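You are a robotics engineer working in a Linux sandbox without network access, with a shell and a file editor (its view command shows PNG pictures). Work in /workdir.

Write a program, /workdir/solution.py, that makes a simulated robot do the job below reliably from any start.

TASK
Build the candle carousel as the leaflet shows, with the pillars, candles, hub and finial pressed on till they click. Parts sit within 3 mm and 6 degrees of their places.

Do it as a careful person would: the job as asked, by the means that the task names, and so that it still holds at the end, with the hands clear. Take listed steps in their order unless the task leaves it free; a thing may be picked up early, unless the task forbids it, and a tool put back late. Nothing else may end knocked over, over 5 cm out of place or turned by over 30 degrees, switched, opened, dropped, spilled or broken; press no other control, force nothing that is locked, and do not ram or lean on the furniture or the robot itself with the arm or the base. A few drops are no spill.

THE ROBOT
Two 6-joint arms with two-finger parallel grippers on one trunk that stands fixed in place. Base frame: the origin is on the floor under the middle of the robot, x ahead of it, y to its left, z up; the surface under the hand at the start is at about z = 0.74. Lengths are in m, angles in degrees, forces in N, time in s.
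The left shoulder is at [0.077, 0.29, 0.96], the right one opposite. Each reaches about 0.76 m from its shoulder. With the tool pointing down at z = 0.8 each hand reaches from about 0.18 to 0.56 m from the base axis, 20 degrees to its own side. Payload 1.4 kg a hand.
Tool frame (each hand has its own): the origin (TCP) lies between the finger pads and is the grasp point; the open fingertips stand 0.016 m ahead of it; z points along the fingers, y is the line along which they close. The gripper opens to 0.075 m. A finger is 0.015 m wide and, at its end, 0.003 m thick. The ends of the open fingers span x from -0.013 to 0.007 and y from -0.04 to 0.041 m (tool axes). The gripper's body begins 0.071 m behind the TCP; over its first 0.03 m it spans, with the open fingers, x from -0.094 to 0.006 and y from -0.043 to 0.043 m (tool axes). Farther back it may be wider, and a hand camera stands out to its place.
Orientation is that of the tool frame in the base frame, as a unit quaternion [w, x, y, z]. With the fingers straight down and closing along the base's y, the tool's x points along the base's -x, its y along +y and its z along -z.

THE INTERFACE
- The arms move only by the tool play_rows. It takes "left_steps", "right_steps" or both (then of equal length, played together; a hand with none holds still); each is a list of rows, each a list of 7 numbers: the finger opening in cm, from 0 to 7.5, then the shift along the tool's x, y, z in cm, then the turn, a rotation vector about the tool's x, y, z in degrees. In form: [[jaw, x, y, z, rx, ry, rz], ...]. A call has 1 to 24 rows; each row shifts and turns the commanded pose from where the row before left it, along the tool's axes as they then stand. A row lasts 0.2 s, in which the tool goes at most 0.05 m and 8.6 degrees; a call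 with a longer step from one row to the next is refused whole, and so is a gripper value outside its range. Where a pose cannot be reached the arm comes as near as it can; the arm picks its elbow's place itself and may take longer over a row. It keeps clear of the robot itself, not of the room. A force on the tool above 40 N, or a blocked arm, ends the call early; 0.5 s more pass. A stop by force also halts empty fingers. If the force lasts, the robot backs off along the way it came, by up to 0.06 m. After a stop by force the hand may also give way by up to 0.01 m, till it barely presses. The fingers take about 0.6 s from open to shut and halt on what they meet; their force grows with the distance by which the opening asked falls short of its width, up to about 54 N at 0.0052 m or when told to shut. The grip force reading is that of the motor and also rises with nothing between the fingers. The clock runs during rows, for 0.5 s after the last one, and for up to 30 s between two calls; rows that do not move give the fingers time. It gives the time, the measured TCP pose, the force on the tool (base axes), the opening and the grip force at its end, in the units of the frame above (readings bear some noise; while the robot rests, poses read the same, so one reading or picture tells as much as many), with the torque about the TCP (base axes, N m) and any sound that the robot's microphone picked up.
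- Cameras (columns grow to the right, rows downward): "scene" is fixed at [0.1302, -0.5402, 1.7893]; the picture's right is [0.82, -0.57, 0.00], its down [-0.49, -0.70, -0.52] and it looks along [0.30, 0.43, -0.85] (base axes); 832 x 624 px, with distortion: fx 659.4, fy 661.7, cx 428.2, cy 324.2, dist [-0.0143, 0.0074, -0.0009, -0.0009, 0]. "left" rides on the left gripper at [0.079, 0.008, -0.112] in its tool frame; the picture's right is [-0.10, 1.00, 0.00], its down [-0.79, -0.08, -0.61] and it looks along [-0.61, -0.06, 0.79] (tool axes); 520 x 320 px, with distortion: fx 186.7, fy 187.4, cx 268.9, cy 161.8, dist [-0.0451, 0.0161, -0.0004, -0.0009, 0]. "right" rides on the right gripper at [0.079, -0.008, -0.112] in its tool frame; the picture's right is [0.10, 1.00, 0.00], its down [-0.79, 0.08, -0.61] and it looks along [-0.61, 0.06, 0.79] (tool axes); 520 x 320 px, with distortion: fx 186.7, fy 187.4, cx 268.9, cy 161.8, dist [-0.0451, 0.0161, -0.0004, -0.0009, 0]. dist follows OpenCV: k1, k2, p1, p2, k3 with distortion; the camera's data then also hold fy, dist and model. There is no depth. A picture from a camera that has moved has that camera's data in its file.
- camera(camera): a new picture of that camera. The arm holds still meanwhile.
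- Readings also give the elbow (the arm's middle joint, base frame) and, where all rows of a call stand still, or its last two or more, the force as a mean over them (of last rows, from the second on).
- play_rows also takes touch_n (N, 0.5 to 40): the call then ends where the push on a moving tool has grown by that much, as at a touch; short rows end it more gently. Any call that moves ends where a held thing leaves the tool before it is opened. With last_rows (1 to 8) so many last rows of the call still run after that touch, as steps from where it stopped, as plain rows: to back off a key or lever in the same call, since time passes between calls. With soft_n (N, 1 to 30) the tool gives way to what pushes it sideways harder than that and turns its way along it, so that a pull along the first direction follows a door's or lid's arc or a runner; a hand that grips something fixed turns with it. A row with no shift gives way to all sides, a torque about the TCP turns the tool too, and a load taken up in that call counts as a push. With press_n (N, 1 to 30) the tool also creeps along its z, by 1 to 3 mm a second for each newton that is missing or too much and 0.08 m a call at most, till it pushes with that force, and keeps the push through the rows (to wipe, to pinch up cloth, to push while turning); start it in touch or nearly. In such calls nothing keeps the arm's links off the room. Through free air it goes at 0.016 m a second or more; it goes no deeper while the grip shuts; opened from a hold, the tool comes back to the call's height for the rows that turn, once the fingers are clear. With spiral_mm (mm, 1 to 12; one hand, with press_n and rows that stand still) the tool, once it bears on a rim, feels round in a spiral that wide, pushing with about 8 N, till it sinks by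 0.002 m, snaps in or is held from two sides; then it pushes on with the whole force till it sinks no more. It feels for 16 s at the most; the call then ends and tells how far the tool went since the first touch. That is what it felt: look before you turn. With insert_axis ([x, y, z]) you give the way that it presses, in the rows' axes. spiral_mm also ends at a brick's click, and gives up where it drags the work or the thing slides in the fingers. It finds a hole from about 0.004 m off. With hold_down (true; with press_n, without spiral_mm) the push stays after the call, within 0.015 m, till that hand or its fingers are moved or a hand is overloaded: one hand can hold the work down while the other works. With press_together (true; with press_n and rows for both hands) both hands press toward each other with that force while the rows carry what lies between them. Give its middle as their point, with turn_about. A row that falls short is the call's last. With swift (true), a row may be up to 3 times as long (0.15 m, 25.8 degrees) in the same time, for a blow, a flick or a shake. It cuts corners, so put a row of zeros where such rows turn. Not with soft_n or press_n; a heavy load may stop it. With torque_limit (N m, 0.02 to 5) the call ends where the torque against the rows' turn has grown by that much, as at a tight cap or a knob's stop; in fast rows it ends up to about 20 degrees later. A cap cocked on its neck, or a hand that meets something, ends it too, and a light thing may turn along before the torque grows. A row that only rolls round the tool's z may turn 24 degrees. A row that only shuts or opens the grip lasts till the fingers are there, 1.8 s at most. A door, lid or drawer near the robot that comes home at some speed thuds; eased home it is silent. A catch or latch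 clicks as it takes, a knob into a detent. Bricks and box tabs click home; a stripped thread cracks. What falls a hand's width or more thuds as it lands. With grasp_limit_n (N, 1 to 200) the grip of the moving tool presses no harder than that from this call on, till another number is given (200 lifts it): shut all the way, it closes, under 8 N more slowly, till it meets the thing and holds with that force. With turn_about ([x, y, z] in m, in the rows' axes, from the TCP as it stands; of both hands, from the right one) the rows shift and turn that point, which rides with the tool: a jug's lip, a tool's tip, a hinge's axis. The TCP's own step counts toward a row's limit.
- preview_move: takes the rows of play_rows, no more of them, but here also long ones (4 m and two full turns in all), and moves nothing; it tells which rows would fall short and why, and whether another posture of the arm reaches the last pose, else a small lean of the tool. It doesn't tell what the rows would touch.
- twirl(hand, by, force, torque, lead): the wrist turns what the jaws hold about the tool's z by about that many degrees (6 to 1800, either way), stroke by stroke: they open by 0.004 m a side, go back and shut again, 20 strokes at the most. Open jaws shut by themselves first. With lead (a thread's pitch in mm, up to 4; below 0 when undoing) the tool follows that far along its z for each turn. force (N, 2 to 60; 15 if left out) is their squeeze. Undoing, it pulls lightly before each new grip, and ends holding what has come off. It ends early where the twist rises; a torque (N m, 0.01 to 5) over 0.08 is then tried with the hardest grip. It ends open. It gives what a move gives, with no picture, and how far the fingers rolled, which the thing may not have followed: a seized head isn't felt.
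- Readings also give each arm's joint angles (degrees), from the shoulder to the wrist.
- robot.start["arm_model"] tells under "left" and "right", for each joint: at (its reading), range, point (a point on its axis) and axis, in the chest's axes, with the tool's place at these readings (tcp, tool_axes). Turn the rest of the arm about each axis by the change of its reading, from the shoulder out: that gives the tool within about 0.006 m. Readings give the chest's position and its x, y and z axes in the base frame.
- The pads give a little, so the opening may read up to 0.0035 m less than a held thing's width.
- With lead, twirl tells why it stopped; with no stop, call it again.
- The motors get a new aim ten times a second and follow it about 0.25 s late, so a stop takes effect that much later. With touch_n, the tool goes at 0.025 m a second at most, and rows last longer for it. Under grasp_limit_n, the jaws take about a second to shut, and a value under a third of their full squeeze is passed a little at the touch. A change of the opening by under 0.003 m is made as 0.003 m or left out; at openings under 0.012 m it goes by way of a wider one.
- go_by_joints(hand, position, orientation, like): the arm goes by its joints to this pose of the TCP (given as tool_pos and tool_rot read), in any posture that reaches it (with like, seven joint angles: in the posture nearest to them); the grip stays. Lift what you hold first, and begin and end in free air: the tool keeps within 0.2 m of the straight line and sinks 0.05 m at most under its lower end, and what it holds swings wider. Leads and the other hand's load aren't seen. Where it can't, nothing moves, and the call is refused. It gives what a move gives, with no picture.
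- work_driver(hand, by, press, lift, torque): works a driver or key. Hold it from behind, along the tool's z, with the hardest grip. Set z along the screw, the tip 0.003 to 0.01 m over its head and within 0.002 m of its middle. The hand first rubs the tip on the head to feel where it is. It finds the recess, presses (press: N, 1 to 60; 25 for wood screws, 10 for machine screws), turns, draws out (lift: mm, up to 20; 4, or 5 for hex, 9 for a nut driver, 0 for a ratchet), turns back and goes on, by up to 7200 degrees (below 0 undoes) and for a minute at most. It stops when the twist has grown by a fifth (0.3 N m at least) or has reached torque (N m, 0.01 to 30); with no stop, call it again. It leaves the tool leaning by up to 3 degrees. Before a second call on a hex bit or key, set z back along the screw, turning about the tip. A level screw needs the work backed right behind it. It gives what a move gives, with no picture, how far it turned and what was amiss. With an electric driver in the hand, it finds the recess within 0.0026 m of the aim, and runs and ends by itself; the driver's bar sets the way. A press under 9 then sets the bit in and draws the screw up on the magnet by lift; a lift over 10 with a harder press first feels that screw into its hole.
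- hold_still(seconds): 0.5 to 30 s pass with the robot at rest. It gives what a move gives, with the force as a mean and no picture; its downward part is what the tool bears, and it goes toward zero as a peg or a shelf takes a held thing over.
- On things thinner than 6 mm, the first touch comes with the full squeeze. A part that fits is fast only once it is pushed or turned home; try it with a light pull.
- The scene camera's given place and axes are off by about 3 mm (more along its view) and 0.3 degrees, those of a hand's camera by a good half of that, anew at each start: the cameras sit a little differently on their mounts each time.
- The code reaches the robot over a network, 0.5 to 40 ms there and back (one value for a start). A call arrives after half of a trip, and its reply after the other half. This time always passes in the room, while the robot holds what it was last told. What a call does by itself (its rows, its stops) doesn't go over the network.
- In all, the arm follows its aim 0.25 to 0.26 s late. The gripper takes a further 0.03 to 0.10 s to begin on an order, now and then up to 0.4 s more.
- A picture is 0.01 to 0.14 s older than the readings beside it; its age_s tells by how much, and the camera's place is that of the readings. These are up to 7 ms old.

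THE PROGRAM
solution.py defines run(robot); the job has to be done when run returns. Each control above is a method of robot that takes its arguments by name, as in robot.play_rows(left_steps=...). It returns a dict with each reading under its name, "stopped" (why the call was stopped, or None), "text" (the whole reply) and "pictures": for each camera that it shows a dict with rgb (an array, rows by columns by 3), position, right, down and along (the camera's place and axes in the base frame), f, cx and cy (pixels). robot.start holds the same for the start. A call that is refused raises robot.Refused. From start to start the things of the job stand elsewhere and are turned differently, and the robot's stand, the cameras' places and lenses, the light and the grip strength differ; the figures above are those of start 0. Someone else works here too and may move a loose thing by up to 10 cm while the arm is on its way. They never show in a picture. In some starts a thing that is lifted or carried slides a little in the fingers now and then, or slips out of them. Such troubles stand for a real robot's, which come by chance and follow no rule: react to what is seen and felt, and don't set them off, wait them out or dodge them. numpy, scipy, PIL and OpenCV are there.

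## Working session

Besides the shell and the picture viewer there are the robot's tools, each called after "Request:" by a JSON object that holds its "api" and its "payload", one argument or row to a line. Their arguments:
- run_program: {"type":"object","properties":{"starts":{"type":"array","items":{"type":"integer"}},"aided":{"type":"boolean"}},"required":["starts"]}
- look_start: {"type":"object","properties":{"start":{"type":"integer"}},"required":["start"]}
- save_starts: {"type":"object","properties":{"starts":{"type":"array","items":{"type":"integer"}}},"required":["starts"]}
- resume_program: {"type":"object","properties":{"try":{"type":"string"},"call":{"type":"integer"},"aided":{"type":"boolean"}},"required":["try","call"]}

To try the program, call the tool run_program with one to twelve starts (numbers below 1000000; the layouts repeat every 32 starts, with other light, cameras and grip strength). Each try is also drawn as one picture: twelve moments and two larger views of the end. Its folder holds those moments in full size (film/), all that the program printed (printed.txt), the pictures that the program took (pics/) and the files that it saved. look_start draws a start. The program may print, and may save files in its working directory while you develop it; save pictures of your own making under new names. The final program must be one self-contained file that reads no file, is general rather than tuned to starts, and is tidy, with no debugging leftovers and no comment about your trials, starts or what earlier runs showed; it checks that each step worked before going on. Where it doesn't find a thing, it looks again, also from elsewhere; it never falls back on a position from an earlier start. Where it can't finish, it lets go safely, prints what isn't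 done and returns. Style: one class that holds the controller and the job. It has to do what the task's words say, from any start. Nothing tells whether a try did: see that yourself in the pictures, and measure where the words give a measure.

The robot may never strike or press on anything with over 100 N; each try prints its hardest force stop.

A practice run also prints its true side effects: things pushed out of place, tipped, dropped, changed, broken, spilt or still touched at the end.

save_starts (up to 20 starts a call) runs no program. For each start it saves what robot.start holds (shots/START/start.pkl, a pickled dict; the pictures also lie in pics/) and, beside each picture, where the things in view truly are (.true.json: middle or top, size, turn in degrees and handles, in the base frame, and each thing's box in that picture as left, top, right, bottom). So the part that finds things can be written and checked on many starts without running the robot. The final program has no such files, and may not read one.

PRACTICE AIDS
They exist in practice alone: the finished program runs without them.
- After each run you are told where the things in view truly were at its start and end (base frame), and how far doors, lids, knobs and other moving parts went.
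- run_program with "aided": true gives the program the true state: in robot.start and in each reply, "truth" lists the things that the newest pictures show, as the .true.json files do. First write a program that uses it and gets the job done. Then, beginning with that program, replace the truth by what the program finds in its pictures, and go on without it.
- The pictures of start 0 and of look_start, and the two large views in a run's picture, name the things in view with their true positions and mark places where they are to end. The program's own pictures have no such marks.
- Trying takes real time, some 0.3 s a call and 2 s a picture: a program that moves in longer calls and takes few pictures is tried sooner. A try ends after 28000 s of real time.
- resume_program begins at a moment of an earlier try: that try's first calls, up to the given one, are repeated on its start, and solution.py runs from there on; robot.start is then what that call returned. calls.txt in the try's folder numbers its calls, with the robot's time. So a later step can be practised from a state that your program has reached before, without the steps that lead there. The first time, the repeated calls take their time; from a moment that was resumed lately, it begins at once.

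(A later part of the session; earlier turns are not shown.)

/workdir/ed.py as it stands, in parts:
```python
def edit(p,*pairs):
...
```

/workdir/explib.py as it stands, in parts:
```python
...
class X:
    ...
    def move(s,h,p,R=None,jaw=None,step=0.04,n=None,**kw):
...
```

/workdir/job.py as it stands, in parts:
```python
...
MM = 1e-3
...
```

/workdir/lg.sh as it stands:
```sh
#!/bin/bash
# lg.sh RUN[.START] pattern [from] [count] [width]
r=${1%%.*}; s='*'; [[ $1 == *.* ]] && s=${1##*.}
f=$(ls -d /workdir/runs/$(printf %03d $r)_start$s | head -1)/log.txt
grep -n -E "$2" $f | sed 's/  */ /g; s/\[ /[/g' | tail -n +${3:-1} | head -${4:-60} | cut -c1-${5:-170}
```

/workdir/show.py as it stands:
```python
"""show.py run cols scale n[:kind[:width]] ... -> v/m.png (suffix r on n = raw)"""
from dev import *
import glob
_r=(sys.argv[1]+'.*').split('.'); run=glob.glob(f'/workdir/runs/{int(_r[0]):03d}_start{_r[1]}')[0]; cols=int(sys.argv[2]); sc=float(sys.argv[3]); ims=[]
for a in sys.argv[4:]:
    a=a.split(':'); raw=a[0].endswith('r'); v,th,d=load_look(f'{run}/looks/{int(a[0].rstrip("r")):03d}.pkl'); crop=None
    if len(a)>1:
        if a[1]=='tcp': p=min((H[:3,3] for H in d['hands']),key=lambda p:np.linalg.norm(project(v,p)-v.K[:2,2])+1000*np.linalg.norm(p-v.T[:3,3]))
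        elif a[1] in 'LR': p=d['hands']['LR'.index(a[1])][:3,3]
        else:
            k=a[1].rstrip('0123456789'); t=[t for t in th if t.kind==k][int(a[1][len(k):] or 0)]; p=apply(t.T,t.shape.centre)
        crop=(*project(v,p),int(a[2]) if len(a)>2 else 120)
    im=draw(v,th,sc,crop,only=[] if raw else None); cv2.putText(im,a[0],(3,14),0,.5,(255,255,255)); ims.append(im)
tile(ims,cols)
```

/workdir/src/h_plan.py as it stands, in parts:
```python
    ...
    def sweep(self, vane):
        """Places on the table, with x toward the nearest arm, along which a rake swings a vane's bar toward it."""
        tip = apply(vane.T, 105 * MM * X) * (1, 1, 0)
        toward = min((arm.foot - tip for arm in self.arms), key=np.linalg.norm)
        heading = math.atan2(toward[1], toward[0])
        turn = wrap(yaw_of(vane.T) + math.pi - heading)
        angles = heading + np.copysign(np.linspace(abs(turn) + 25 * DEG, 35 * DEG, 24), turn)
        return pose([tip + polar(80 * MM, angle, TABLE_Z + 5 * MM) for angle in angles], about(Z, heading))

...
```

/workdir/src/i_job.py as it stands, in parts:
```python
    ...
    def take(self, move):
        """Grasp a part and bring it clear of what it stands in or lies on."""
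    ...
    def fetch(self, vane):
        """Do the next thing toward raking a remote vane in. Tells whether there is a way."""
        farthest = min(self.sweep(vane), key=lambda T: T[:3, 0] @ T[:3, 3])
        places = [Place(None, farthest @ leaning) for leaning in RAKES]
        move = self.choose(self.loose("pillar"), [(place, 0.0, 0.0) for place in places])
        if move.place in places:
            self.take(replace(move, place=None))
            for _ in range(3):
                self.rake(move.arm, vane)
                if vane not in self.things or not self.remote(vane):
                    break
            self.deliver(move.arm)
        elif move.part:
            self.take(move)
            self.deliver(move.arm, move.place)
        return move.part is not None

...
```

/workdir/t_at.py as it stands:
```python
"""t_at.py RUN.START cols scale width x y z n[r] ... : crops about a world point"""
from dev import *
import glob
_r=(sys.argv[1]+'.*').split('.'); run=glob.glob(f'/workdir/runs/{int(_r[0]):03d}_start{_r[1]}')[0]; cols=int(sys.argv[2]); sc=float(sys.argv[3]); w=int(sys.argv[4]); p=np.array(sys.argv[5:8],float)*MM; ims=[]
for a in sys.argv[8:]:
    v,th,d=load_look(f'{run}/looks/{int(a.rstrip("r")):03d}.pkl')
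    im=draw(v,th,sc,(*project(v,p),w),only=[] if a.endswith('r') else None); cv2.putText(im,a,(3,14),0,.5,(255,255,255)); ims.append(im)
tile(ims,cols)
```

View /workdir/v/m.png

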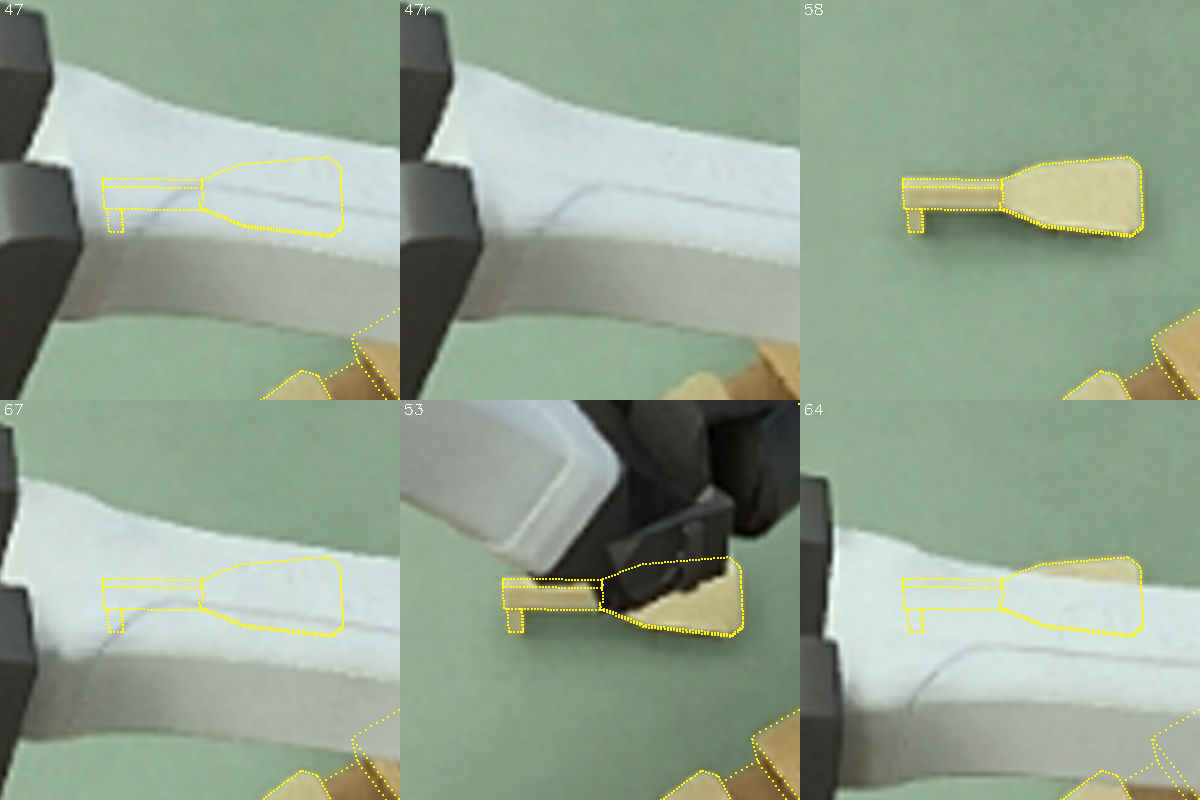

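Request:
{"api": "resume_program", "payload": {
  "try": "062_start105",
  "call": 170,
  "aided": true
}}

```text
start 105: the program ran to its end; ended at 517 s after 159 calls; force stops 0; side effects: none; picture: runs/066_start105/film.png
truly, at the start (base frame, m): carousel base middle [0.514, 0.035, 0.756], turned -95.0 degrees; turntable middle [0.413, -0.467, 0.838], turned -63.0 degrees; fir tree middle [0.568, -0.164, 0.771], turned 24.0 degrees; fir tree middle [0.304, -0.32, 0.751], turned 176.0 degrees; fir tree middle [0.614, -0.175, 0.771], turned -170.0 degrees; three-armed yoke middle [0.629, -0.374, 0.752], turned -6.0 degrees; vane middle [0.451, 0.411, 0.767], turned -3.0 degrees; vane middle [0.447, 0.336, 0.767], turned -3.0 degrees; vane middle [0.351, 0.272, 0.747], turned 107.0 degrees; vane middle [0.647, 0.469, 0.747], turned 14.0 degrees; vane middle [0.484, 0.544, 0.747], turned -63.0 degrees; vane middle [0.656, 0.246, 0.747], turned -159.0 degrees; pillar middle [0.457, -0.153, 0.825], turned -98.0 degrees; candle middle [0.403, -0.146, 0.783], turned -98.0 degrees; pillar middle [0.451, -0.205, 0.825], turned -98.0 degrees; candle middle [0.396, -0.198, 0.783], turned -98.0 degrees
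truly, at the end (base frame, m): carousel base middle [0.514, 0.035, 0.756], turned -96.0 degrees; turntable middle [0.515, 0.035, 0.844], turned 165.0 degrees; fir tree middle [0.523, 0.068, 0.801], turned -140.0 degrees; fir tree middle [0.538, 0.011, 0.801], turned -37.0 degrees; fir tree middle [0.482, 0.026, 0.801], turned 119.0 degrees; three-armed yoke middle [0.629, -0.374, 0.752], turned -6.0 degrees; vane middle [0.451, 0.411, 0.767], turned -3.0 degrees; vane middle [0.447, 0.336, 0.767], turned -3.0 degrees; vane middle [0.357, 0.274, 0.747], turned 112.0 degrees; vane middle [0.671, 0.4, 0.747], turned 131.0 degrees; vane middle [0.484, 0.544, 0.747], turned -63.0 degrees; vane middle [0.581, 0.3, 0.747], turned -86.0 degrees; pillar middle [0.587, 0.028, 0.823], turned -163.0 degrees; candle middle [0.403, -0.146, 0.783], turned -98.0 degrees; pillar middle [0.484, 0.102, 0.823], turned -103.0 degrees; candle middle [0.396, -0.198, 0.783], turned -98.0 degrees
HALT ('STEP', 'candle')
real 180s robot 517s clicks 3
```

Request:
{"api": "resume_program", "payload": {
  "try": "064_start217",
  "call": 166,
  "aided": true
}}

```text
start 217: the program ran to its end; ended at 482 s after 163 calls; force stops 0; side effects: none; picture: runs/067_start217/film.png
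truly, at the start (base frame, m): carousel base middle [0.51, 0.092, 0.756], turned -89.0 degrees; turntable middle [0.457, -0.414, 0.83], turned -10.0 degrees; fir tree middle [0.532, -0.088, 0.771], turned 162.0 degrees; fir tree middle [0.318, -0.219, 0.771], turned -29.0 degrees; fir tree middle [0.326, -0.263, 0.771], turned 180.0 degrees; three-armed yoke middle [0.721, -0.209, 0.752], turned 114.0 degrees; vane middle [0.524, 0.601, 0.747], turned 103.0 degrees; vane middle [0.449, 0.373, 0.767], turned -2.0 degrees; vane middle [0.445, 0.298, 0.767], turned -2.0 degrees; vane middle [0.733, 0.454, 0.747], turned 24.0 degrees; vane middle [0.646, 0.22, 0.747], turned -79.0 degrees; vane middle [0.636, 0.34, 0.747], turned -25.0 degrees; pillar middle [0.446, -0.065, 0.825], turned -88.0 degrees; candle middle [0.391, -0.067, 0.783], turned -88.0 degrees; pillar middle [0.448, -0.117, 0.825], turned -88.0 degrees; candle middle [0.393, -0.119, 0.783], turned -88.0 degrees
truly, at the end (base frame, m): carousel base middle [0.511, 0.092, 0.756], turned -89.0 degrees; turntable middle [0.51, 0.092, 0.844], turned 53.0 degrees; fir tree middle [0.537, 0.072, 0.801], turned 169.0 degrees; fir tree middle [0.479, 0.079, 0.801], turned 39.0 degrees; fir tree middle [0.515, 0.126, 0.801], turned 162.0 degrees; three-armed yoke middle [0.721, -0.209, 0.752], turned 114.0 degrees; vane middle [0.524, 0.601, 0.747], turned 103.0 degrees; vane middle [0.449, 0.373, 0.767], turned -2.0 degrees; vane middle [0.445, 0.298, 0.767], turned -2.0 degrees; vane middle [0.749, 0.414, 0.747], turned 44.0 degrees; vane middle [0.594, 0.19, 0.747], turned -32.0 degrees; vane middle [0.359, 0.559, 0.747], turned 108.0 degrees; pillar middle [0.475, 0.028, 0.823], turned -41.0 degrees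; candle middle [0.393, -0.067, 0.783], turned -88.0 degrees; pillar middle [0.473, 0.155, 0.823], turned -73.0 degrees; candle middle [0.394, -0.119, 0.783], turned -88.0 degrees
HALT ('STEP', 'candle')
real 187s robot 482s clicks 3
```

```bash
cd /workdir && ./lg.sh 66.105 'MOVE|RAKE|rak|TROUBLE|SIGHT vane|CATCH|WAIT|RELEASED' 0 30 170; ./lg.sh 67.217 'MOVE|RAKE|rak|TROUBLE|SIGHT vane|CATCH|WAIT|RELEASED' 0 30 170
```

```text
6:[294] MOVE pillar left cost 1.1 from [456.2 -152.3 749.4] to None grip [0. 0. 110.] [0.8 0. -0.6] [0. 1. 0.]
13:[322] RAKE [848. 517.5 749.7] cost 2.4 [-0.6 -0.4 0.7]
16:[330] raking [805.4 543.5 743.5]
17:[335] raked [693.4 425.9 738.5]
27:[346] SIGHT vane 1.17 new [703.6 364. 752.4] False 
39:[371] RELEASED pillar 0.93/145 [0. 0.1 -0.4] tilt 0.0
46:[371] MOVE pillar left cost 2.0 from [455.9 -151.8 749.6] to ('base', array([585.1, 30.3, 747.8])) grip [0. 0. 85.] [0.9 0. -0.5] [0. 1. 0.]
63:[417] RELEASED pillar 0.89/216 [0. 0. -0.1] tilt 0.0
71:[417] MOVE pillar right cost 0.9 from [442.6 -255.6 749.9] to ('base', array([470.5, -22.9, 748. ])) grip [0. 0. 85.] [0.6 0. -0.8] [0. 1. 0.]
93:[467] RELEASED pillar 0.65/179 [-0.1 -0. 0.3] tilt 0.1
101:[467] MOVE pillar left cost 0.7 from [449.5 -204.1 749.8] to ('base', array([482.5, 103.4, 747.8])) grip [0. 0. 85.] [0.8 0. -0.6] [0. 1. 0.]
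118:[517] RELEASED pillar 0.70/180 [0. 0.1 0.1] tilt 0.0
6:[258] MOVE pillar left cost 1.3 from [439.2 -163.5 749.4] to None grip [0. 0. 110.] [0.8 0. -0.6] [0. 1. 0.]
13:[291] RAKE [797.8 359.2 751.4] cost 2.0 [-0.5 0.1 0.8]
17:[305] raking [829.7 393.8 746.9]
18:[310] raked [741. 401.2 740.6]
26:[320] SIGHT vane 1.23 new [697.6 382.6 753.2] False 
33:[337] RELEASED pillar 0.83/203 [0. -0.2 -0.6] tilt 0.1
40:[337] MOVE pillar left cost 1.3 from [439.4 -163.8 749.2] to ('base', array([572. , 99.1, 746.9])) grip [0. 0. 85.] [0.8 0. -0.6] [0. 1. 0.]
58:[391] RELEASED pillar 0.85/215 [-0.1 0.1 -0.1] tilt 0.1
64:[391] MOVE pillar left cost 0.5 from [435.7 -60. 749.1] to ('base', array([463.8, 33.3, 747.5])) grip [0. 0. 85.] [0.6 0. -0.8] [0. 1. 0.]
83:[436] RELEASED pillar 0.72/221 [-0. 0. -0.2] tilt 0.1
90:[436] MOVE pillar left cost 0.5 from [438.1 -112.4 749.2] to ('base', array([461.4, 160.2, 747.3])) grip [0. 0. 85.] [0.8 0. -0.6] [0. 1. 0.]
108:[482] RELEASED pillar 0.68/204 [-0.1 -0. -0.1] tilt 0.0
```

```bash
cd /workdir && cat > /tmp/e2.py <<'E'
import sys; sys.path.insert(0,'/workdir')
from ed import edit
edit('h_plan.py',('TABLE_Z + 5 * MM) for angle in angles','TABLE_Z + 7 * MM) for angle in angles'))
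edit('i_job.py',('''        if move.place in places:
            self.take(replace''','''        self.setbacks += move.part is not None
        if move.place in places:
            self.take(replace'''))
E
python3 /tmp/e2.py; python3 build.py; sed -n 1,70p runs/064_start213/log.txt | grep -E "tree|LOOK" | cut -c1-150; ./lg.sh 64.213 'MOVE|TROUBLE|SIGHT tree|shut|gentle|confirm|kept|WHY' 0 100 200 | tail -62
```

```text
[0] LOOK 1 scene moved [0. 0. 0. 0. 0. 0.] 0.00s 
[0]    SIGHT tree 0.88 new [ 255.  -301.5  743.8] False 
[0] LOOK 3 left moved [-5.   6.4 -2.1 -0.   2.9  3.9] 4.34s vane 0.41/131
[18] LOOK 4 left moved [10.6 -0.5  4.4 -0.6 -0.8 -0.5] 1.48s tray 0.51/33 vane 0.33/41
[31] LOOK 5 left moved [-0.3 -0.3 -1.4 -0.2 -0.1  0.4] 0.60s leaf 0.50/111 vane 0.71/146
[35] LOOK 6 scene moved [ 0.5  0.1  0.4  0.   0.  -0. ] 3.36s 
[45] LOOK 7 left moved [ 0.8  2.1 -1.5 -0.   0.4 -0.1] 1.06s vane 0.69/147 vane 0.43/76
[45] LOOK 8 scene moved [ 0.4  0.2  0.  -0.   0.  -0. ] 3.01s 
[52] LOOK 9 left moved [-0.1 -0.7  0.2 -0.   0.4 -0.1] 1.55s 
[52] LOOK 10 scene moved [ 0.   0.4 -0.3 -0.  -0.  -0. ] 1.68s 
[60] LOOK 12 scene moved [-0.3  0.6 -0.6 -0.  -0.  -0. ] 3.87s 
[66] LOOK 13 left moved [ 1.7  0.2  0.8 -0.1 -0.2 -0.2] 0.73s 
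[69] LOOK 14 left moved [-0.   0.7 -0.6  0.1  0.2  0.1] 2.37s 
[73] LOOK 15 left moved [ 0.8  0.1  0.2 -0.2 -0.  -0.3] 1.61s 
[79] LOOK 16 left moved [-0.8  1.7 -0.5 -0.4 -0.1  0.3] 2.40s 
[86] LOOK 17 right moved [-2.6  0.6 -5.7 -1.5  3.1 -0.4] 2.74s pill 0.43/49
[89] LOOK 18 right moved [ 0.9 -1.8 -1.8  0.   0.1 -0.3] 1.38s pill 0.44/53
[94] LOOK 19 right moved [ 0.3  6.6 -0.3  0.9 -0.3  0.2] 0.94s 
[97] LOOK 20 right moved [-0.5 -0.4  2.   0.1 -0.2 -0.3] 1.90s tree 0.34/34
[97]    DOUBT tree 0.34/34 0.61 1.00 [ 255.  -301.3  744.6]
[102]    SEARCH tree [300.4 144.1 740. ] left
23:[0] SIGHT tree 0.88 new [255. -301.5 743.8] False 
35:[28] gentle 13.4
36:[30] shut 12.5 0.0 [-2.5 -0.1 1.4]
88:[129] SIGHT tree 0.73 new [157.9 -372.1 746. ] False 
99:[149] MOVE vane right cost 9.4 from [595.6 118.4 751.5] to table [421. -437.9 752.3] grip [8. 0. 5.4] [-0.6 0.4 -0.7] askew [-0. -0.9 -0.5]
103:[163] confirm vane 0.62/171 True [0.1 0. -0.2] [-0.1 -0.1 0. ]
105:[166] gentle 13.4
106:[168] shut 8.9 13.8 [0.6 1.1 8. ]
125:[184] SIGHT tree 0.72 was 0.54 [254.4 -298.9 746.4] False [-0.8 2.5 1.7]
140:[184] MOVE finial left cost 8.3 from [180.5 -4.5 747.7] to table [259.8 492.1 747.8] grip [0. 0. 20.] [0.9 0. -0.3] [0. 1. 0.]
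144:[235] confirm finial 0.63/40 True [0.1 0. 0. ] [-0.1 0.1 0.1]
146:[239] shut 17.3 18.6 [-1.1 0.8 0.1]
161:[254] MOVE turntable right cost 0.5 from [241.2 -521.5 739.8] to base [375.3 0.7 744.4] grip [0. 0. 100.] [-0.5 0. -0.9] [0. 1. 0.]
165:[267] confirm turntable 0.86/163 True [0.2 -0.1 0. ] [-0. -0.1 0. ]
167:[273] shut 14.2 14.2 [0.1 -1. 0.1]
188:[297] MOVE tree right cost 1.4 from [255.2 -301.7 744.6] to turntable [381.2 -32.6 769.8] grip [0. 0. 37.] [-0.6 0. -0.8] [0. 1. 0.]
193:[309] confirm tree 0.32/48 True [-0. -0.1 -0.1] [0. -0.1 -0. ]
195:[317] shut 20.4 22.0 [-0.1 -0.1 -0.5]
228:[363] MOVE tree right cost 2.7 from [157.5 -371.8 745.8] to turntable [346.4 -17.4 769. ] grip [0. 0. 37.] [0.8 0. -0.6] [0. 1. 0.]
232:[373] confirm tree 0.00/0 True [0. -0. -0.] [-0. -0. 0.]
234:[381] shut 0.0 22.0 [2.2 -0.7 3.9]
235:[384] TROUBLE the jaws missed the tree
268:[426] SIGHT tree 0.77 new [162.2 -361.4 747.1] False 
277:[433] MOVE tree right cost 0.9 from [162.1 -361.1 747. ] to turntable [346.9 -16.9 769.5] grip [0. 0. 37.] [0.8 0. -0.6] [0. 1. 0.]
281:[441] confirm tree 0.03/16 True [-0. 0. -0.] [0. 0. -0.1]
283:[446] shut 0.0 22.0 [0.8 -1.5 1.8]
284:[448] TROUBLE the jaws missed the tree
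361:[574] SIGHT tree 0.78 new [167.5 -276. 747.4] False 
362:[574] SIGHT tree 0.71 new [157.4 -353.6 755.3] False 
367:[574] MOVE tree right cost 10.8 from [157.1 -354.9 754.8] to table [423. -191.1 755.3] grip [0. 0. 30.] [-0.5 -0.9 -0. ] askew turns 0.026 [0.9 -0.5 0. ]
372:[596] confirm tree 0.03/18 True [-0.1 -0.3 -0.2] [-0. 0. -0.]
374:[601] gentle 21.4
375:[602] shut 20.4 0.0 [-1.1 1.4 6.4]
392:[618] MOVE tree right cost 3.2 from [417.2 -190.1 755.2] to turntable [374.4 35. 769.3] grip [0. 0. 24.] [-0.8 0. -0.6] [0. 1. 0.]
400:[633] confirm tree 0.77/50 True [0.1 -0.1 -0.2] [0.1 0. -0. ]
402:[640] shut 24.5 24.0 [-0. 0.7 0.5]
422:[665] MOVE tree right cost 12.0 from [165.7 -274.5 748.8] to table [423. -191.1 755.3] grip [0. 0. 45.] [0.9 -0.3 -0.3] askew turns 0.026 [0.4 0.9 0.2]
426:[686] confirm tree 0.00/0 True [-0. -0. 0.] [-0. -0. -0.]
428:[692] gentle 0.0
429:[694] shut 0.0 0.0 [1.3 -0.7 5.8]
430:[696] TROUBLE the jaws missed the tree
```

Request:
{"api": "look_start", "payload": {
  "start": 213
}}

```text
t: 0.0
left_tool_pos: [0.272, 0.0154, 0.966]
left_tool_rot: [-0.002, 0.002, 1.0, -0.004]
left_ft_force: [-0.2, 0.1, -1.1]
left_ft_torque: [-0.05, -0.01, 0.0]
left_opening: 0.0749
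left_finger_force: 0.0
left_joint angles: [47.9, 24.5, 0.0, 77.9, 77.4, 89.6, 47.7]
left_elbow: [0.1468, 0.2039, 1.1999]
right_tool_pos: [0.3091, -0.2477, 1.0024]
right_tool_rot: [0.003, 0.0, 1.0, -0.001]
right_ft_force: [0.8, 0.3, -0.1]
right_ft_torque: [0.01, -0.01, 0.03]
right_opening: 0.0749
right_finger_force: 0.1
right_joint angles: [10.2, 5.5, 0.0, 93.6, 80.6, 90.2, 10.2]
right_elbow: [0.105, -0.2918, 1.2229]
chest position: [0.0001, -0.0, 0.9601]
chest axes: [[1.0, 0.0, 0.0], [0.0, 1.0, 0.0], [0.0, 0.0, 1.0]]
pictures: runs/068_start213/pics/000_scene.png, runs/068_start213/pics/000_right.png, runs/068_start213/pics/000_left.png
```

View /workdir/runs/068_start213/pics/000_scene.png

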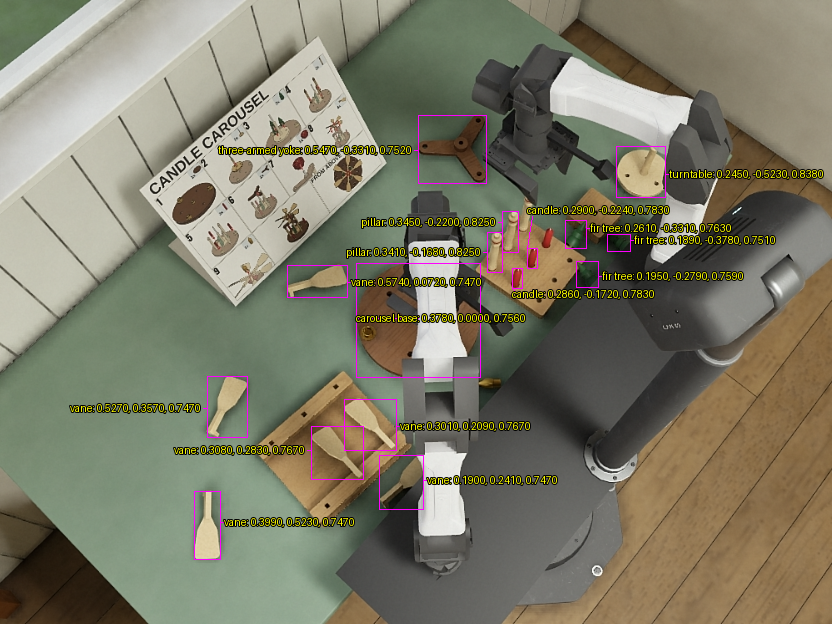

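```bash
cd /workdir && grep -n "LOOK" runs/064_start213/log.txt | sed -n '20,32p;50,100p' | cut -c1-100 | awk '{printf "%s %s %s %s; ", $1,$2,$3,$4} END{print ""}'; python3 show.py 64.213 3 1.3 19r 20r 22r 23r 25r 26r
```

```text
73:[117] LOOK 22 right; 80:[124] LOOK 23 right; 84:[129] LOOK 24 right; 90:[140] LOOK 25 left; 92:[149] LOOK 26 right; 96:[149] LOOK 27 scene; 100:[163] LOOK 28 right; 104:[165] LOOK 29 right; 107:[169] LOOK 30 right; 109:[176] LOOK 31 right; 111:[176] LOOK 32 scene; 116:[184] LOOK 33 right; 121:[184] LOOK 34 scene; 194:[313] LOOK 54 right; 196:[318] LOOK 55 right; 199:[328] LOOK 56 right; 202:[328] LOOK 57 scene; 203:[332] LOOK 58 right; 211:[344] LOOK 59 right; 217:[344] LOOK 60 scene; 220:[353] LOOK 61 right; 222:[363] LOOK 62 right; 226:[363] LOOK 63 scene; 229:[373] LOOK 64 right; 233:[376] LOOK 65 right; 239:[384] LOOK 66 scene; 241:[389] LOOK 67 right; 243:[392] LOOK 68 right; 245:[396] LOOK 69 right; 249:[400] LOOK 70 right; 254:[405] LOOK 71 right; 257:[411] LOOK 72 right; 261:[416] LOOK 73 right; 263:[420] LOOK 74 right; 265:[426] LOOK 75 right; 270:[433] LOOK 76 right; 275:[433] LOOK 77 scene; 278:[441] LOOK 78 right; 282:[444] LOOK 79 right; 288:[448] LOOK 80 scene; 290:[453] LOOK 81 right; 294:[456] LOOK 82 right; 298:[461] LOOK 83 right; 300:[466] LOOK 84 right; 302:[469] LOOK 85 right; 304:[477] LOOK 86 left; 307:[482] LOOK 87 scene; 309:[486] LOOK 88 right; 312:[494] LOOK 89 left; 315:[498] LOOK 90 left; 321:[498] LOOK 91 scene; 323:[510] LOOK 92 right; 325:[513] LOOK 93 right; 328:[522] LOOK 94 left; 331:[531] LOOK 95 right; 333:[534] LOOK 96 right; 335:[540] LOOK 97 right; 337:[545] LOOK 98 right; 340:[548] LOOK 99 right; 346:[554] LOOK 100 right; 348:[556] LOOK 101 right; 354:[556] LOOK 102 scene; 356:[563] LOOK 103 right; 358:[565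] LOOK 104 right; 
```

View /workdir/v/m.png

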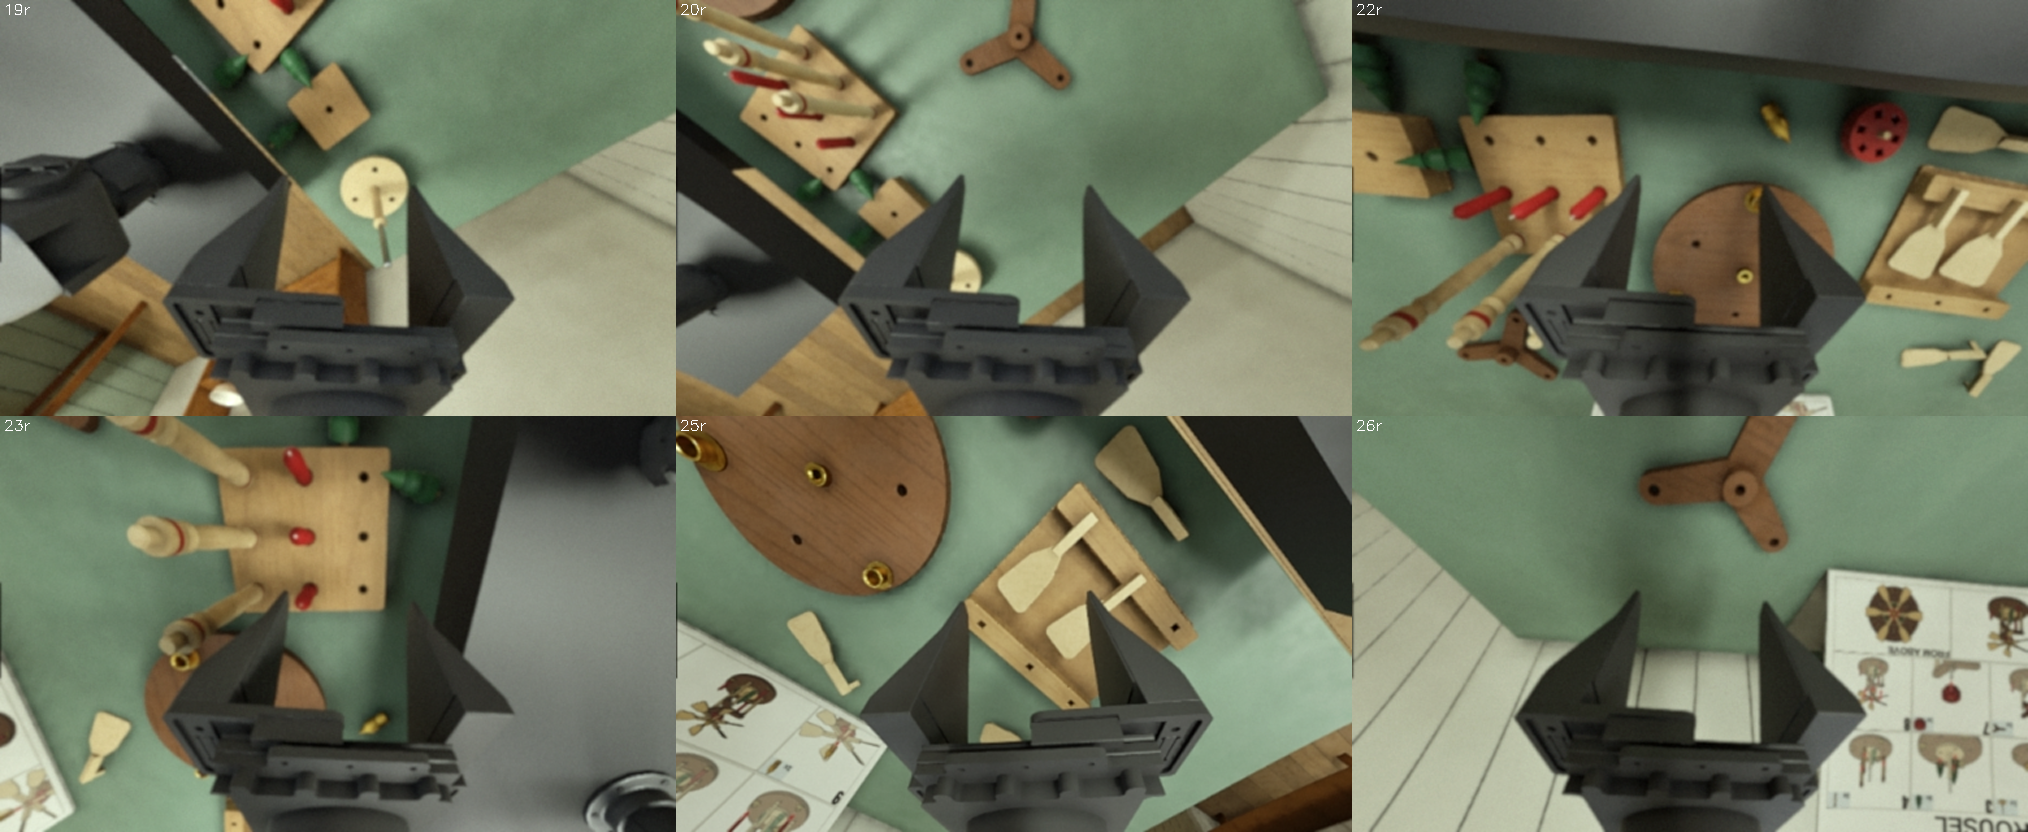

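```bash
cd /workdir && python3 t_at.py 64.213 4 4 110 180 -370 752 24 24r 64 64r 75 75r 78 78r 104 104r 105 105r; sed -n 355,372p runs/064_start213/log.txt | cut -c1-150
```

```text
[556]    SEARCH tree [ 162.1 -361.1  740. ] right
[563] LOOK 103 right moved [-0.4 -0.5 -0.2  0.1 -0.1 -0.2] 2.20s 
[563]    SEARCH tree [ 159.3 -341.3  740. ] right
[565] LOOK 104 right moved [-0.  -0.2 -0.1 -0.1  0.1  0.1] 1.70s 
[565]    SEARCH tree [279.9  35.7 740. ] right
[574] LOOK 105 right moved [-0.1 -0.6  0.1 -0.1 -0.  -0.1] 1.67s fing 0.47/94
[574]    SIGHT tree 0.78 new [ 167.5 -276.   747.4] False 
[574]    SIGHT tree 0.71 new [ 157.4 -353.6  755.3] False 

[574] CHECKPOINT c285 call 285 real 766 robot 215
[574]    STEP tree
[574] LOOK 106 scene moved [-0. -0.  0.  0. -0.  0.] 1.39s 
[574]    MOVE tree right cost 10.8 from [ 157.1 -354.9  754.8] to table [ 423.  -191.1  755.3] grip [ 0.  0. 30.] [-0.5 -0.9 -0. ] askew turns 0.026 [
[596] LOOK 107 right moved [ 0.2 -0.5  0.1 -0.1  0.1 -0. ] 1.91s bloc 0.44/76 tree 0.08/21 tree 0.03/18 fing 0.25/100
[596]    DOUBT block 0.44/76 0.39 0.50 [ 259.1 -389.2  740.2]
[596]    DOUBT tree 0.08/21 0.04 1.00 [ 166.5 -276.8  746.2]
[596]    DOUBT tree 0.03/18 0.09 1.00 [ 157.1 -355.1  754.6]
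[596]    confirm tree 0.03/18 True [-0.1 -0.3 -0.2] [-0.  0. -0.]
```

View /workdir/v/m.png

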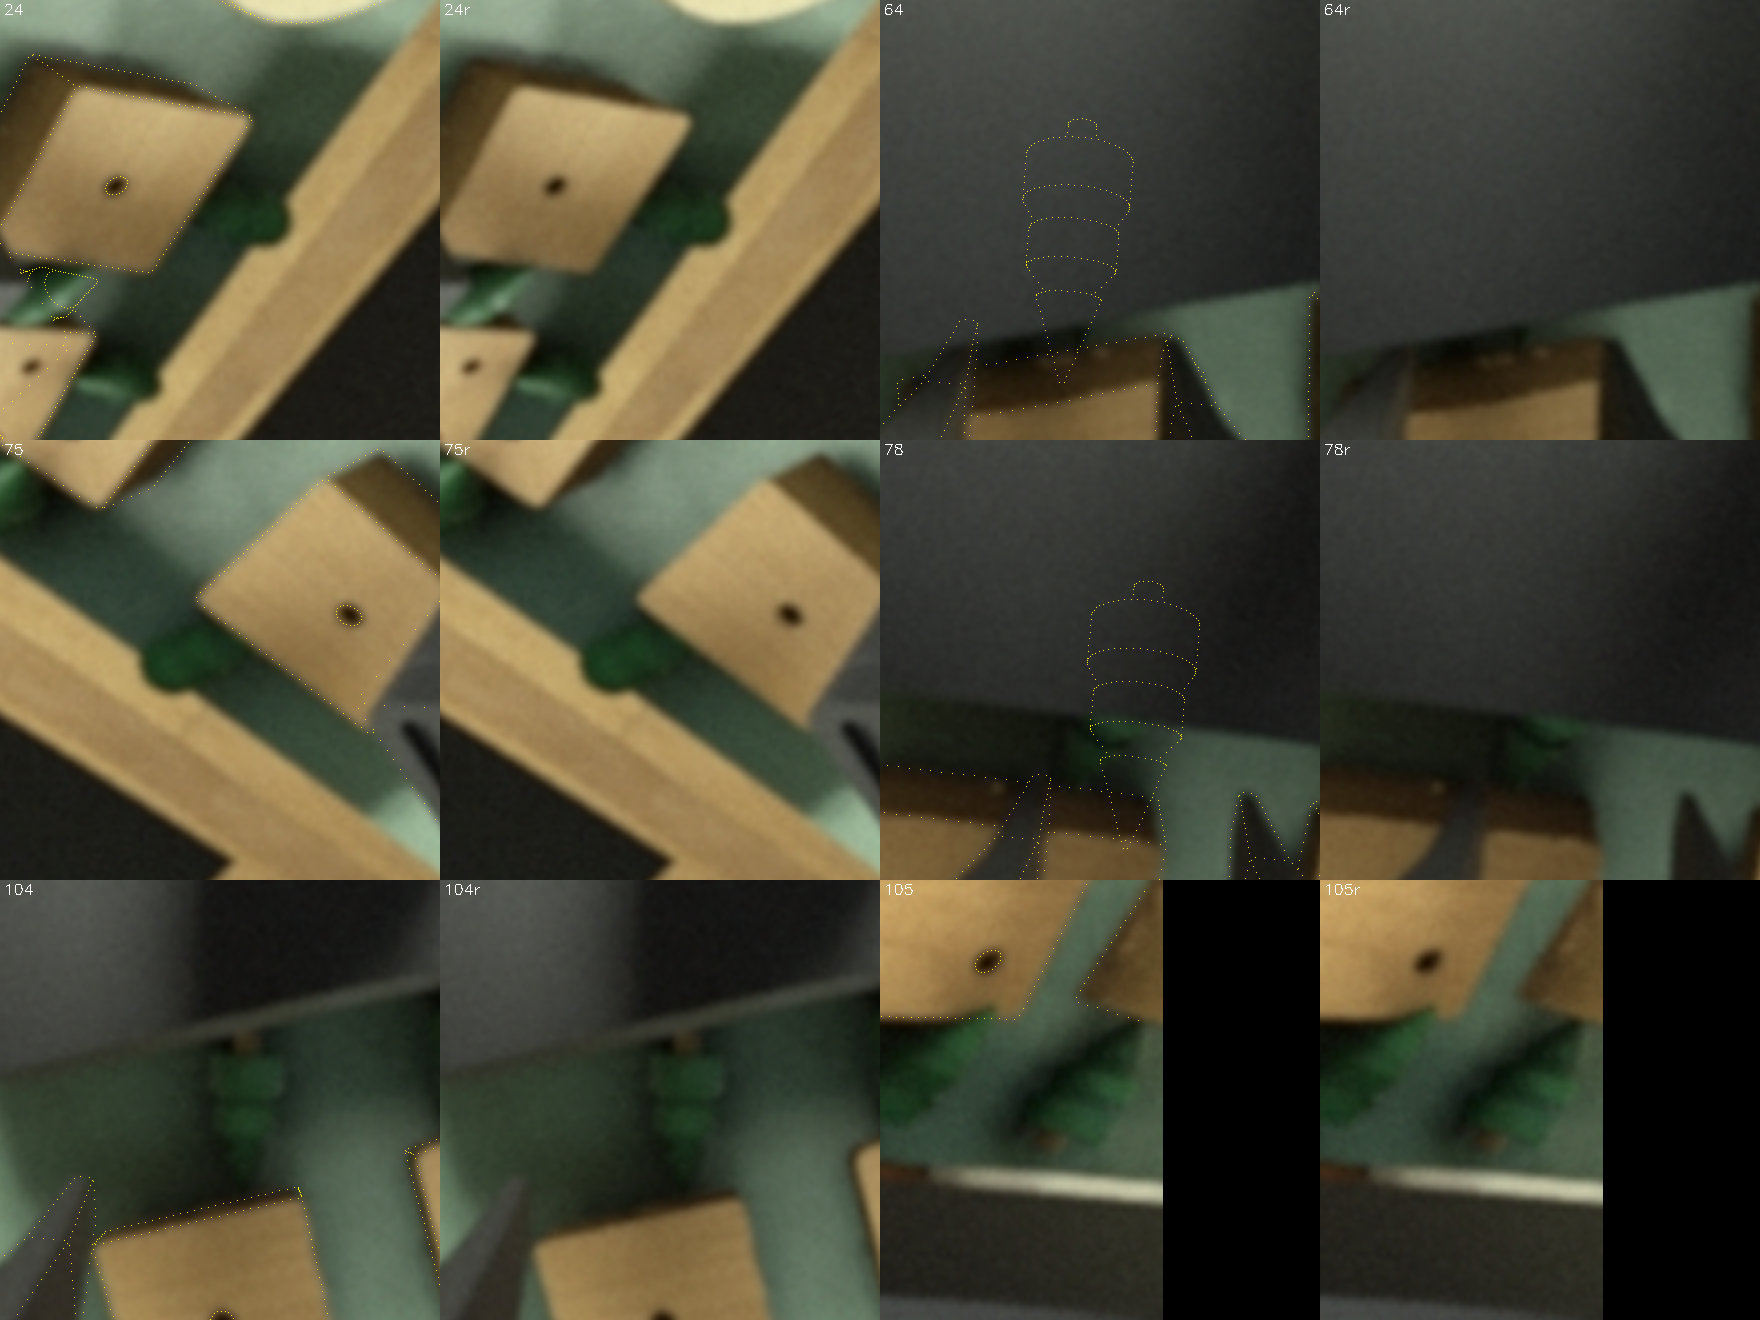

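```bash
cd /workdir && cat src/c_camera.py src/d_fit.py
```

```text
from b2_parts import *
# ---------------------------------------------------------------- frames and cameras


@dataclass(eq=False)
class Frame:
    """A pose in a parent frame: an anchor, nudged by an error that has its rows in the joint estimate.

    A frame with a shape is a thing; `seat` is the place in the carousel that the thing fills.
    """
    anchor: np.ndarray
    parent: "Frame" = None
    kind: str = ""
    shape: Shape = None
    rows: np.ndarray = field(default_factory=lambda: np.zeros(0, int))
    error: np.ndarray = field(default_factory=lambda: np.zeros(0))
    basis: np.ndarray = field(default_factory=lambda: np.zeros((6, 0)))
    seat: object = None
    play: np.ndarray = None

    @property
    def local(self):
        return nudged(self.anchor, self.basis @ self.error) if len(self.error) else self.anchor

    @property
    def T(self):
        return self.local if self.parent is None else self.parent.T @ self.local


def spread(shift, turn, height=None, yaw=None):
    """Standard deviations from mm and degrees; height and yaw may differ from the rest."""
    return np.array([shift * MM, shift * MM, (shift if height is None else height) * MM,
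                     turn * DEG, turn * DEG, (turn if yaw is None else yaw) * DEG])


def lineage(frame):
    """The frame and its ancestors, each with its parent's and its own pose in the base frame."""
    above = lineage(frame.parent) if frame.parent is not None else []
    outer = above[0][2] if above else np.eye(4)
    return [(frame, outer, outer @ frame.local)] + above


@dataclass(eq=False)
class View:
    """One picture with its lens and its camera (axes: right, down, along)."""
    image: np.ndarray
    K: np.ndarray
    dist: np.ndarray
    camera: Frame
    cache: dict = field(default_factory=dict)

    @property
    def T(self):
        return self.camera.T


def camera_pose(picture):
    u, _, v = np.linalg.svd(np.column_stack([picture[axis] for axis in ("right", "down", "along")]))
    return pose(picture["position"], u @ v)


def table_colour(rgb, usual=None):
    """The table top's colour in a picture. Once a camera's usual one is known, only the brightness is taken anew."""
    few = np.asarray(rgb, np.float32)[::4, ::4].reshape(-1, 3) + 1
    warmth, greenness = (np.log(few) @ [[1, -1], [-1, 2], [0, -1]]).T
    green = (greenness > 0.23) & (greenness < 0.6) & (few[:, 1] > 60)
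    if usual is None:
        return np.median(few[green & (warmth < np.percentile(warmth[green], 25) + 0.06)], 0)
    top = few[green & (warmth < math.log(usual[0] / usual[1]) + 0.06), 1]
    return usual * np.median(top) / usual[1] if len(top) > 100 else usual


def make_view(picture, camera, usual):
    """A picture with its exposure and colour cast evened out on the table top."""
    K = np.array([[picture["f"], 0, picture["cx"]], [0, picture.get("fy", picture["f"]), picture["cy"]], [0, 0, 1]])
    image = np.float32(picture["rgb"] * (COLOURS[TABLE, 0] / table_colour(picture["rgb"], usual)))
    return View(image, K, np.array(picture.get("dist", np.zeros(5)), float), camera)


def to_pixels(view, local):
    """Pixels of points given in the camera's axes; points behind it land outside the picture."""
    depth = np.maximum(local[..., 2], 1e-3)
    x, y = np.clip(local[..., 0] / depth, -2.2, 2.2), np.clip(local[..., 1] / depth, -2.2, 2.2)
    x = np.where(depth > 5e-3, x, 2.2)
    (k1, k2, p1, p2, k3), ((fx, _, cx), (_, fy, cy), _) = view.dist.tolist(), view.K.tolist()
    r = x * x + y * y
    radial = 1 + r * (k1 + r * (k2 + r * k3))
    u = fx * (x * radial + 2 * p1 * x * y + p2 * (r + 2 * x * x)) + cx
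    v = fy * (y * radial + p1 * (r + 2 * y * y) + 2 * p2 * x * y) + cy
    return np.stack([u, v], -1)


def project(view, points):
    return to_pixels(view, apply(inv(view.T), points))


def pixel_rays(view, pixels):
    flat = cv2.undistortPoints(np.asarray(pixels, float).reshape(-1, 1, 2), view.K, view.dist).reshape(-1, 2)
    return unit(np.c_[flat, np.ones(len(flat))]) @ view.T[:3, :3].T


def in_picture(view, pixels, border=3):
    height, width = view.image.shape[:2]
    u, v = pixels[..., 0], pixels[..., 1]
    return (u >= border) & (v >= border) & (u <= width - 1 - border) & (v <= height - 1 - border)


def sample(image, pixels):
    """Bilinear samples of an image at an array of pixels."""
    flat = pixels.reshape(-1, 2).astype(np.float32)
    grid = np.resize(flat, (len(flat) // 256 + 1, 256, 2))
    values = cv2.remap(image, grid, None, cv2.INTER_LINEAR, borderMode=cv2.BORDER_REPLICATE)
    return values.reshape(-1, *image.shape[2:])[:len(flat)].reshape(pixels.shape[:-1] + image.shape[2:])


def gradients(view, blur):
    """Colour gradients along the picture's columns and rows."""
    if blur not in view.cache:
        smooth = cv2.GaussianBlur(view.image, (0, 0), blur)
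        view.cache[blur] = [cv2.Scharr(smooth, -1, *order) / 32 for order in ((1, 0), (0, 1))]
    return view.cache[blur]
from c_camera import *
# ---------------------------------------------------------------- fitting outlines to pictures


@dataclass
class Outline:
    """The visible edge samples of one thing in one view, with the colour step expected at each."""
    view: View
    thing: Frame
    points: np.ndarray
    normals: np.ndarray
    filters: np.ndarray
    index: np.ndarray
    offsets: np.ndarray = None
    trust: np.ndarray = None


def shade(material, normal, rays):
    """The colours of surfaces; lacquered tops gleam when seen at a flat angle."""
    upness = np.clip(normal[:, 2:], -0.4, 1)
    colour = COLOURS[material, 1] + upness * (COLOURS[material, 0] - COLOURS[material, 1])
    gleam = np.minimum(3 * (1 - np.abs(rays[:, 2:])) ** 5, 0.9) * (upness > 0.9) * (material == RED)[:, None]
    return colour + gleam * (COLOURS[PAPER, 0] - colour)


def outlines(view, wanted, things, pitch=2.5, reach=2):
    """Outlines of the wanted things, as far as the other things leave them in sight."""
    things = list(things) + [thing for thing in wanted if thing not in things]
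    solids = [(thing.shape, thing.T) for thing in things]
    eye, parts = view.T[:3, 3], []
    for thing in wanted:
        T = solids[things.index(thing)][1]
        points, tangents = outline_points(thing.shape, apply(inv(T), eye))
        spots = apply(T, points)
        pixels = project(view, spots)
        along = project(view, spots + 1e-4 * tangents @ T[:3, :3].T) - pixels
        density = np.linalg.norm(along, axis=1) * thing.shape.spacing / 1e-4 / pitch
        keep = np.flatnonzero((np.diff(np.floor(np.cumsum(np.minimum(density, 1))), prepend=0) > 0)
                              & in_picture(view, pixels))
        parts.append((keep, points[keep], spots[keep], pixels[keep], unit(along[keep]) @ [[0, 1], [-1, 0]],
                      np.full(len(keep), things.index(thing))))
    if not parts or not sum(len(part[0]) for part in parts):
        return []
    index, points, spots, pixels, normals, owner = (np.concatenate(column) for column in zip(*parts))
    seen = cast(solids, eye, unit(spots - eye))[0] > np.linalg.norm(spots - eye, axis=1) - 1.5 * MM
    index, points, pixels, normals, owner = (a[seen] for a in (index, points, pixels, normals, owner))
    if not len(index):
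        return []
    sides, colours, covered = [], [], True
    for sign in (-1, 1):
        rays = pixel_rays(view, pixels + 1.2 * sign * normals)
        sides.append(cast(solids, eye, rays))
        behind = sample(view.image, pixels + sign * (reach + 1.5) * normals)
        covered &= (np.abs(behind - behind[:, 1:2] * (1, 1, 0.9)).max(1) < 0.07 * behind[:, 1] + 3) & (
            (sides[-1][1] != owner) | (sides[-1][2] < DARK))
        colours.append(np.where(np.isin(sides[-1][2], (TABLE, PAPER))[:, None] & (sides[-1][1] != owner)[:, None],
                                behind, shade(*sides[-1][2:], rays)))
    before, after = colours
    step, level = after - before, (after + before) / 2
    size = np.linalg.norm(level, axis=1, keepdims=True)
    along_level = (step * level).sum(1, keepdims=True) * level / size ** 2
    filters = step - 0.8 * along_level
    contrast = (filters * step).sum(1)
    good = contrast > (0.085 * size[:, 0] + 3) ** 2
    good &= ((sides[0][1] == owner) | (sides[1][1] == owner)) & ~covered
    for side in sides:
        good &= (side[1] == owner) | (side[2] != DARK)
    filters = filters / np.maximum(contrast, 1e-9)[:, None]
    chosen = [(thing, good & (owner == things.index(thing))) for thing in wanted]
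    return [Outline(view, thing, points[rows], normals[rows], filters[rows], index[rows])
            for thing, rows in chosen if rows.any()]


def edge_strength(outline, pixels, blur):
    """How much of its expected colour step each sample meets at these pixels (sample by trial)."""
    across, down = (sample(g, pixels) for g in gradients(outline.view, blur))
    slope = across * outline.normals[:, None, :1] + down * outline.normals[:, None, 1:]
    return np.einsum("ntc,nc->nt", slope, outline.filters) * 2.5 * math.hypot(blur, 1.1)


def outline_pixels(outline):
    return project(outline.view, apply(outline.thing.T, outline.points))


def match(outline, reach):
    """Find the best fitting edge within about `reach` pixels of each sample."""
    steps = np.arange(-reach - 1.5, reach + 1.51, 0.5)
    pixels = outline_pixels(outline)[:, None] + steps[:, None] * outline.normals[:, None]
    strength = edge_strength(outline, pixels, 0.6)
    left, mid, right = strength[:, :-2], strength[:, 1:-1], strength[:, 2:]
    merit = np.where((mid >= left) & (mid > right), np.clip(mid, 0, 0.7), 0)
    k, i = (merit * np.exp(-0.5 * (steps[1:-1] / reach) ** 2)).argmax(1), np.arange(len(merit))
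    left, mid, right = left[i, k], mid[i, k], right[i, k]
    outline.offsets = steps[k + 1] + 0.25 * np.clip((right - left) / np.maximum(2 * mid - left - right, 1e-6), -1, 1)
    outline.trust = np.clip((merit[i, k] - 0.15) / 0.4, 0, 1)


def pixel_rates(outline):
    """For each frame that moves this outline in its picture: pixels along the normals per unit of its error."""
    view = outline.view
    chain, eyes = lineage(outline.thing), lineage(view.camera)
    spots, R = apply(chain[0][2], outline.points), eyes[0][2][:3, :3]
    local = apply(inv(eyes[0][2]), spots)
    here = to_pixels(view, local)
    rate = np.stack([((to_pixels(view, local + 1e-5 * axis) - here) * outline.normals).sum(1)
                     for axis in (X, Y, Z)], 1) @ R.T / 1e-5
    rates = {}
    for sign, line in ((1, chain), (-1, eyes)):
        for frame, outer, T in line:
            block = np.c_[rate @ outer[:3, :3], np.cross(spots - T[:3, 3], rate) @ outer[:3, :3]]
            rates[frame] = rates.get(frame, 0) + sign * block @ frame.basis
    return rates


def edge_equations(found, free, reach):
    """The outlines matched to edges: rates by the free frames' errors, offsets in pixels, and trust."""
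    blocks = []
    for outline in found:
        match(outline, reach)
        rates = pixel_rates(outline)
        blocks.append(np.hstack([rates.get(frame, np.zeros((len(outline.points), len(frame.rows))))
                                 for frame in free]))
    return (np.vstack(blocks), *(np.concatenate([getattr(o, name) for o in found]) for name in ("offsets", "trust")))


def agreement(found, *things):
    """The share of edge samples (of some things, or of all) that lie on a fitting edge, and how many there are."""
    hits = [o.trust * (np.abs(o.offsets) < 1.0) for o in found if not things or o.thing in things]
    hits = np.concatenate(hits) if hits else np.zeros(0)
    return (float(hits.mean()) if len(hits) else 0.0), len(hits)


def belies(view, thing):
    """Whether a picture ought to show a thing's edges but does not."""
    share, count = agreement(view.cache["found"], thing)
    return count >= 20 and share < 0.2


def shows(view, thing, least):
    """Whether a picture bears a thing's pose out, as far as it can tell."""
    share, count = agreement(view.cache["found"], thing)
    return share >= least or count < 12


def best_turn(view, found, degrees):
    """The turn of the camera about its own axes at which the outlines meet most edges."""
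    local = [apply(inv(view.T) @ o.thing.T, o.points) for o in found]
    ticks = np.arange(-degrees, degrees + 0.01, 0.6)
    turns = np.array([(a, b, c) for a in ticks for b in ticks if a * a + b * b <= degrees ** 2 + 0.1
                      for c in (-0.4 * degrees, 0, 0.4 * degrees)]) * DEG
    matrices = Rotation.from_rotvec(turns).as_matrix()
    merit = 1 + sum(np.clip(edge_strength(o, to_pixels(view, np.einsum("nj,tjk->ntk", points, matrices)), 1.5),
                            0, 0.7).sum(0) for o, points in zip(found, local))
    return turns[(merit * (1 - 0.15 * (turns ** 2).sum(1) / (degrees * DEG) ** 2)).argmax()]
```

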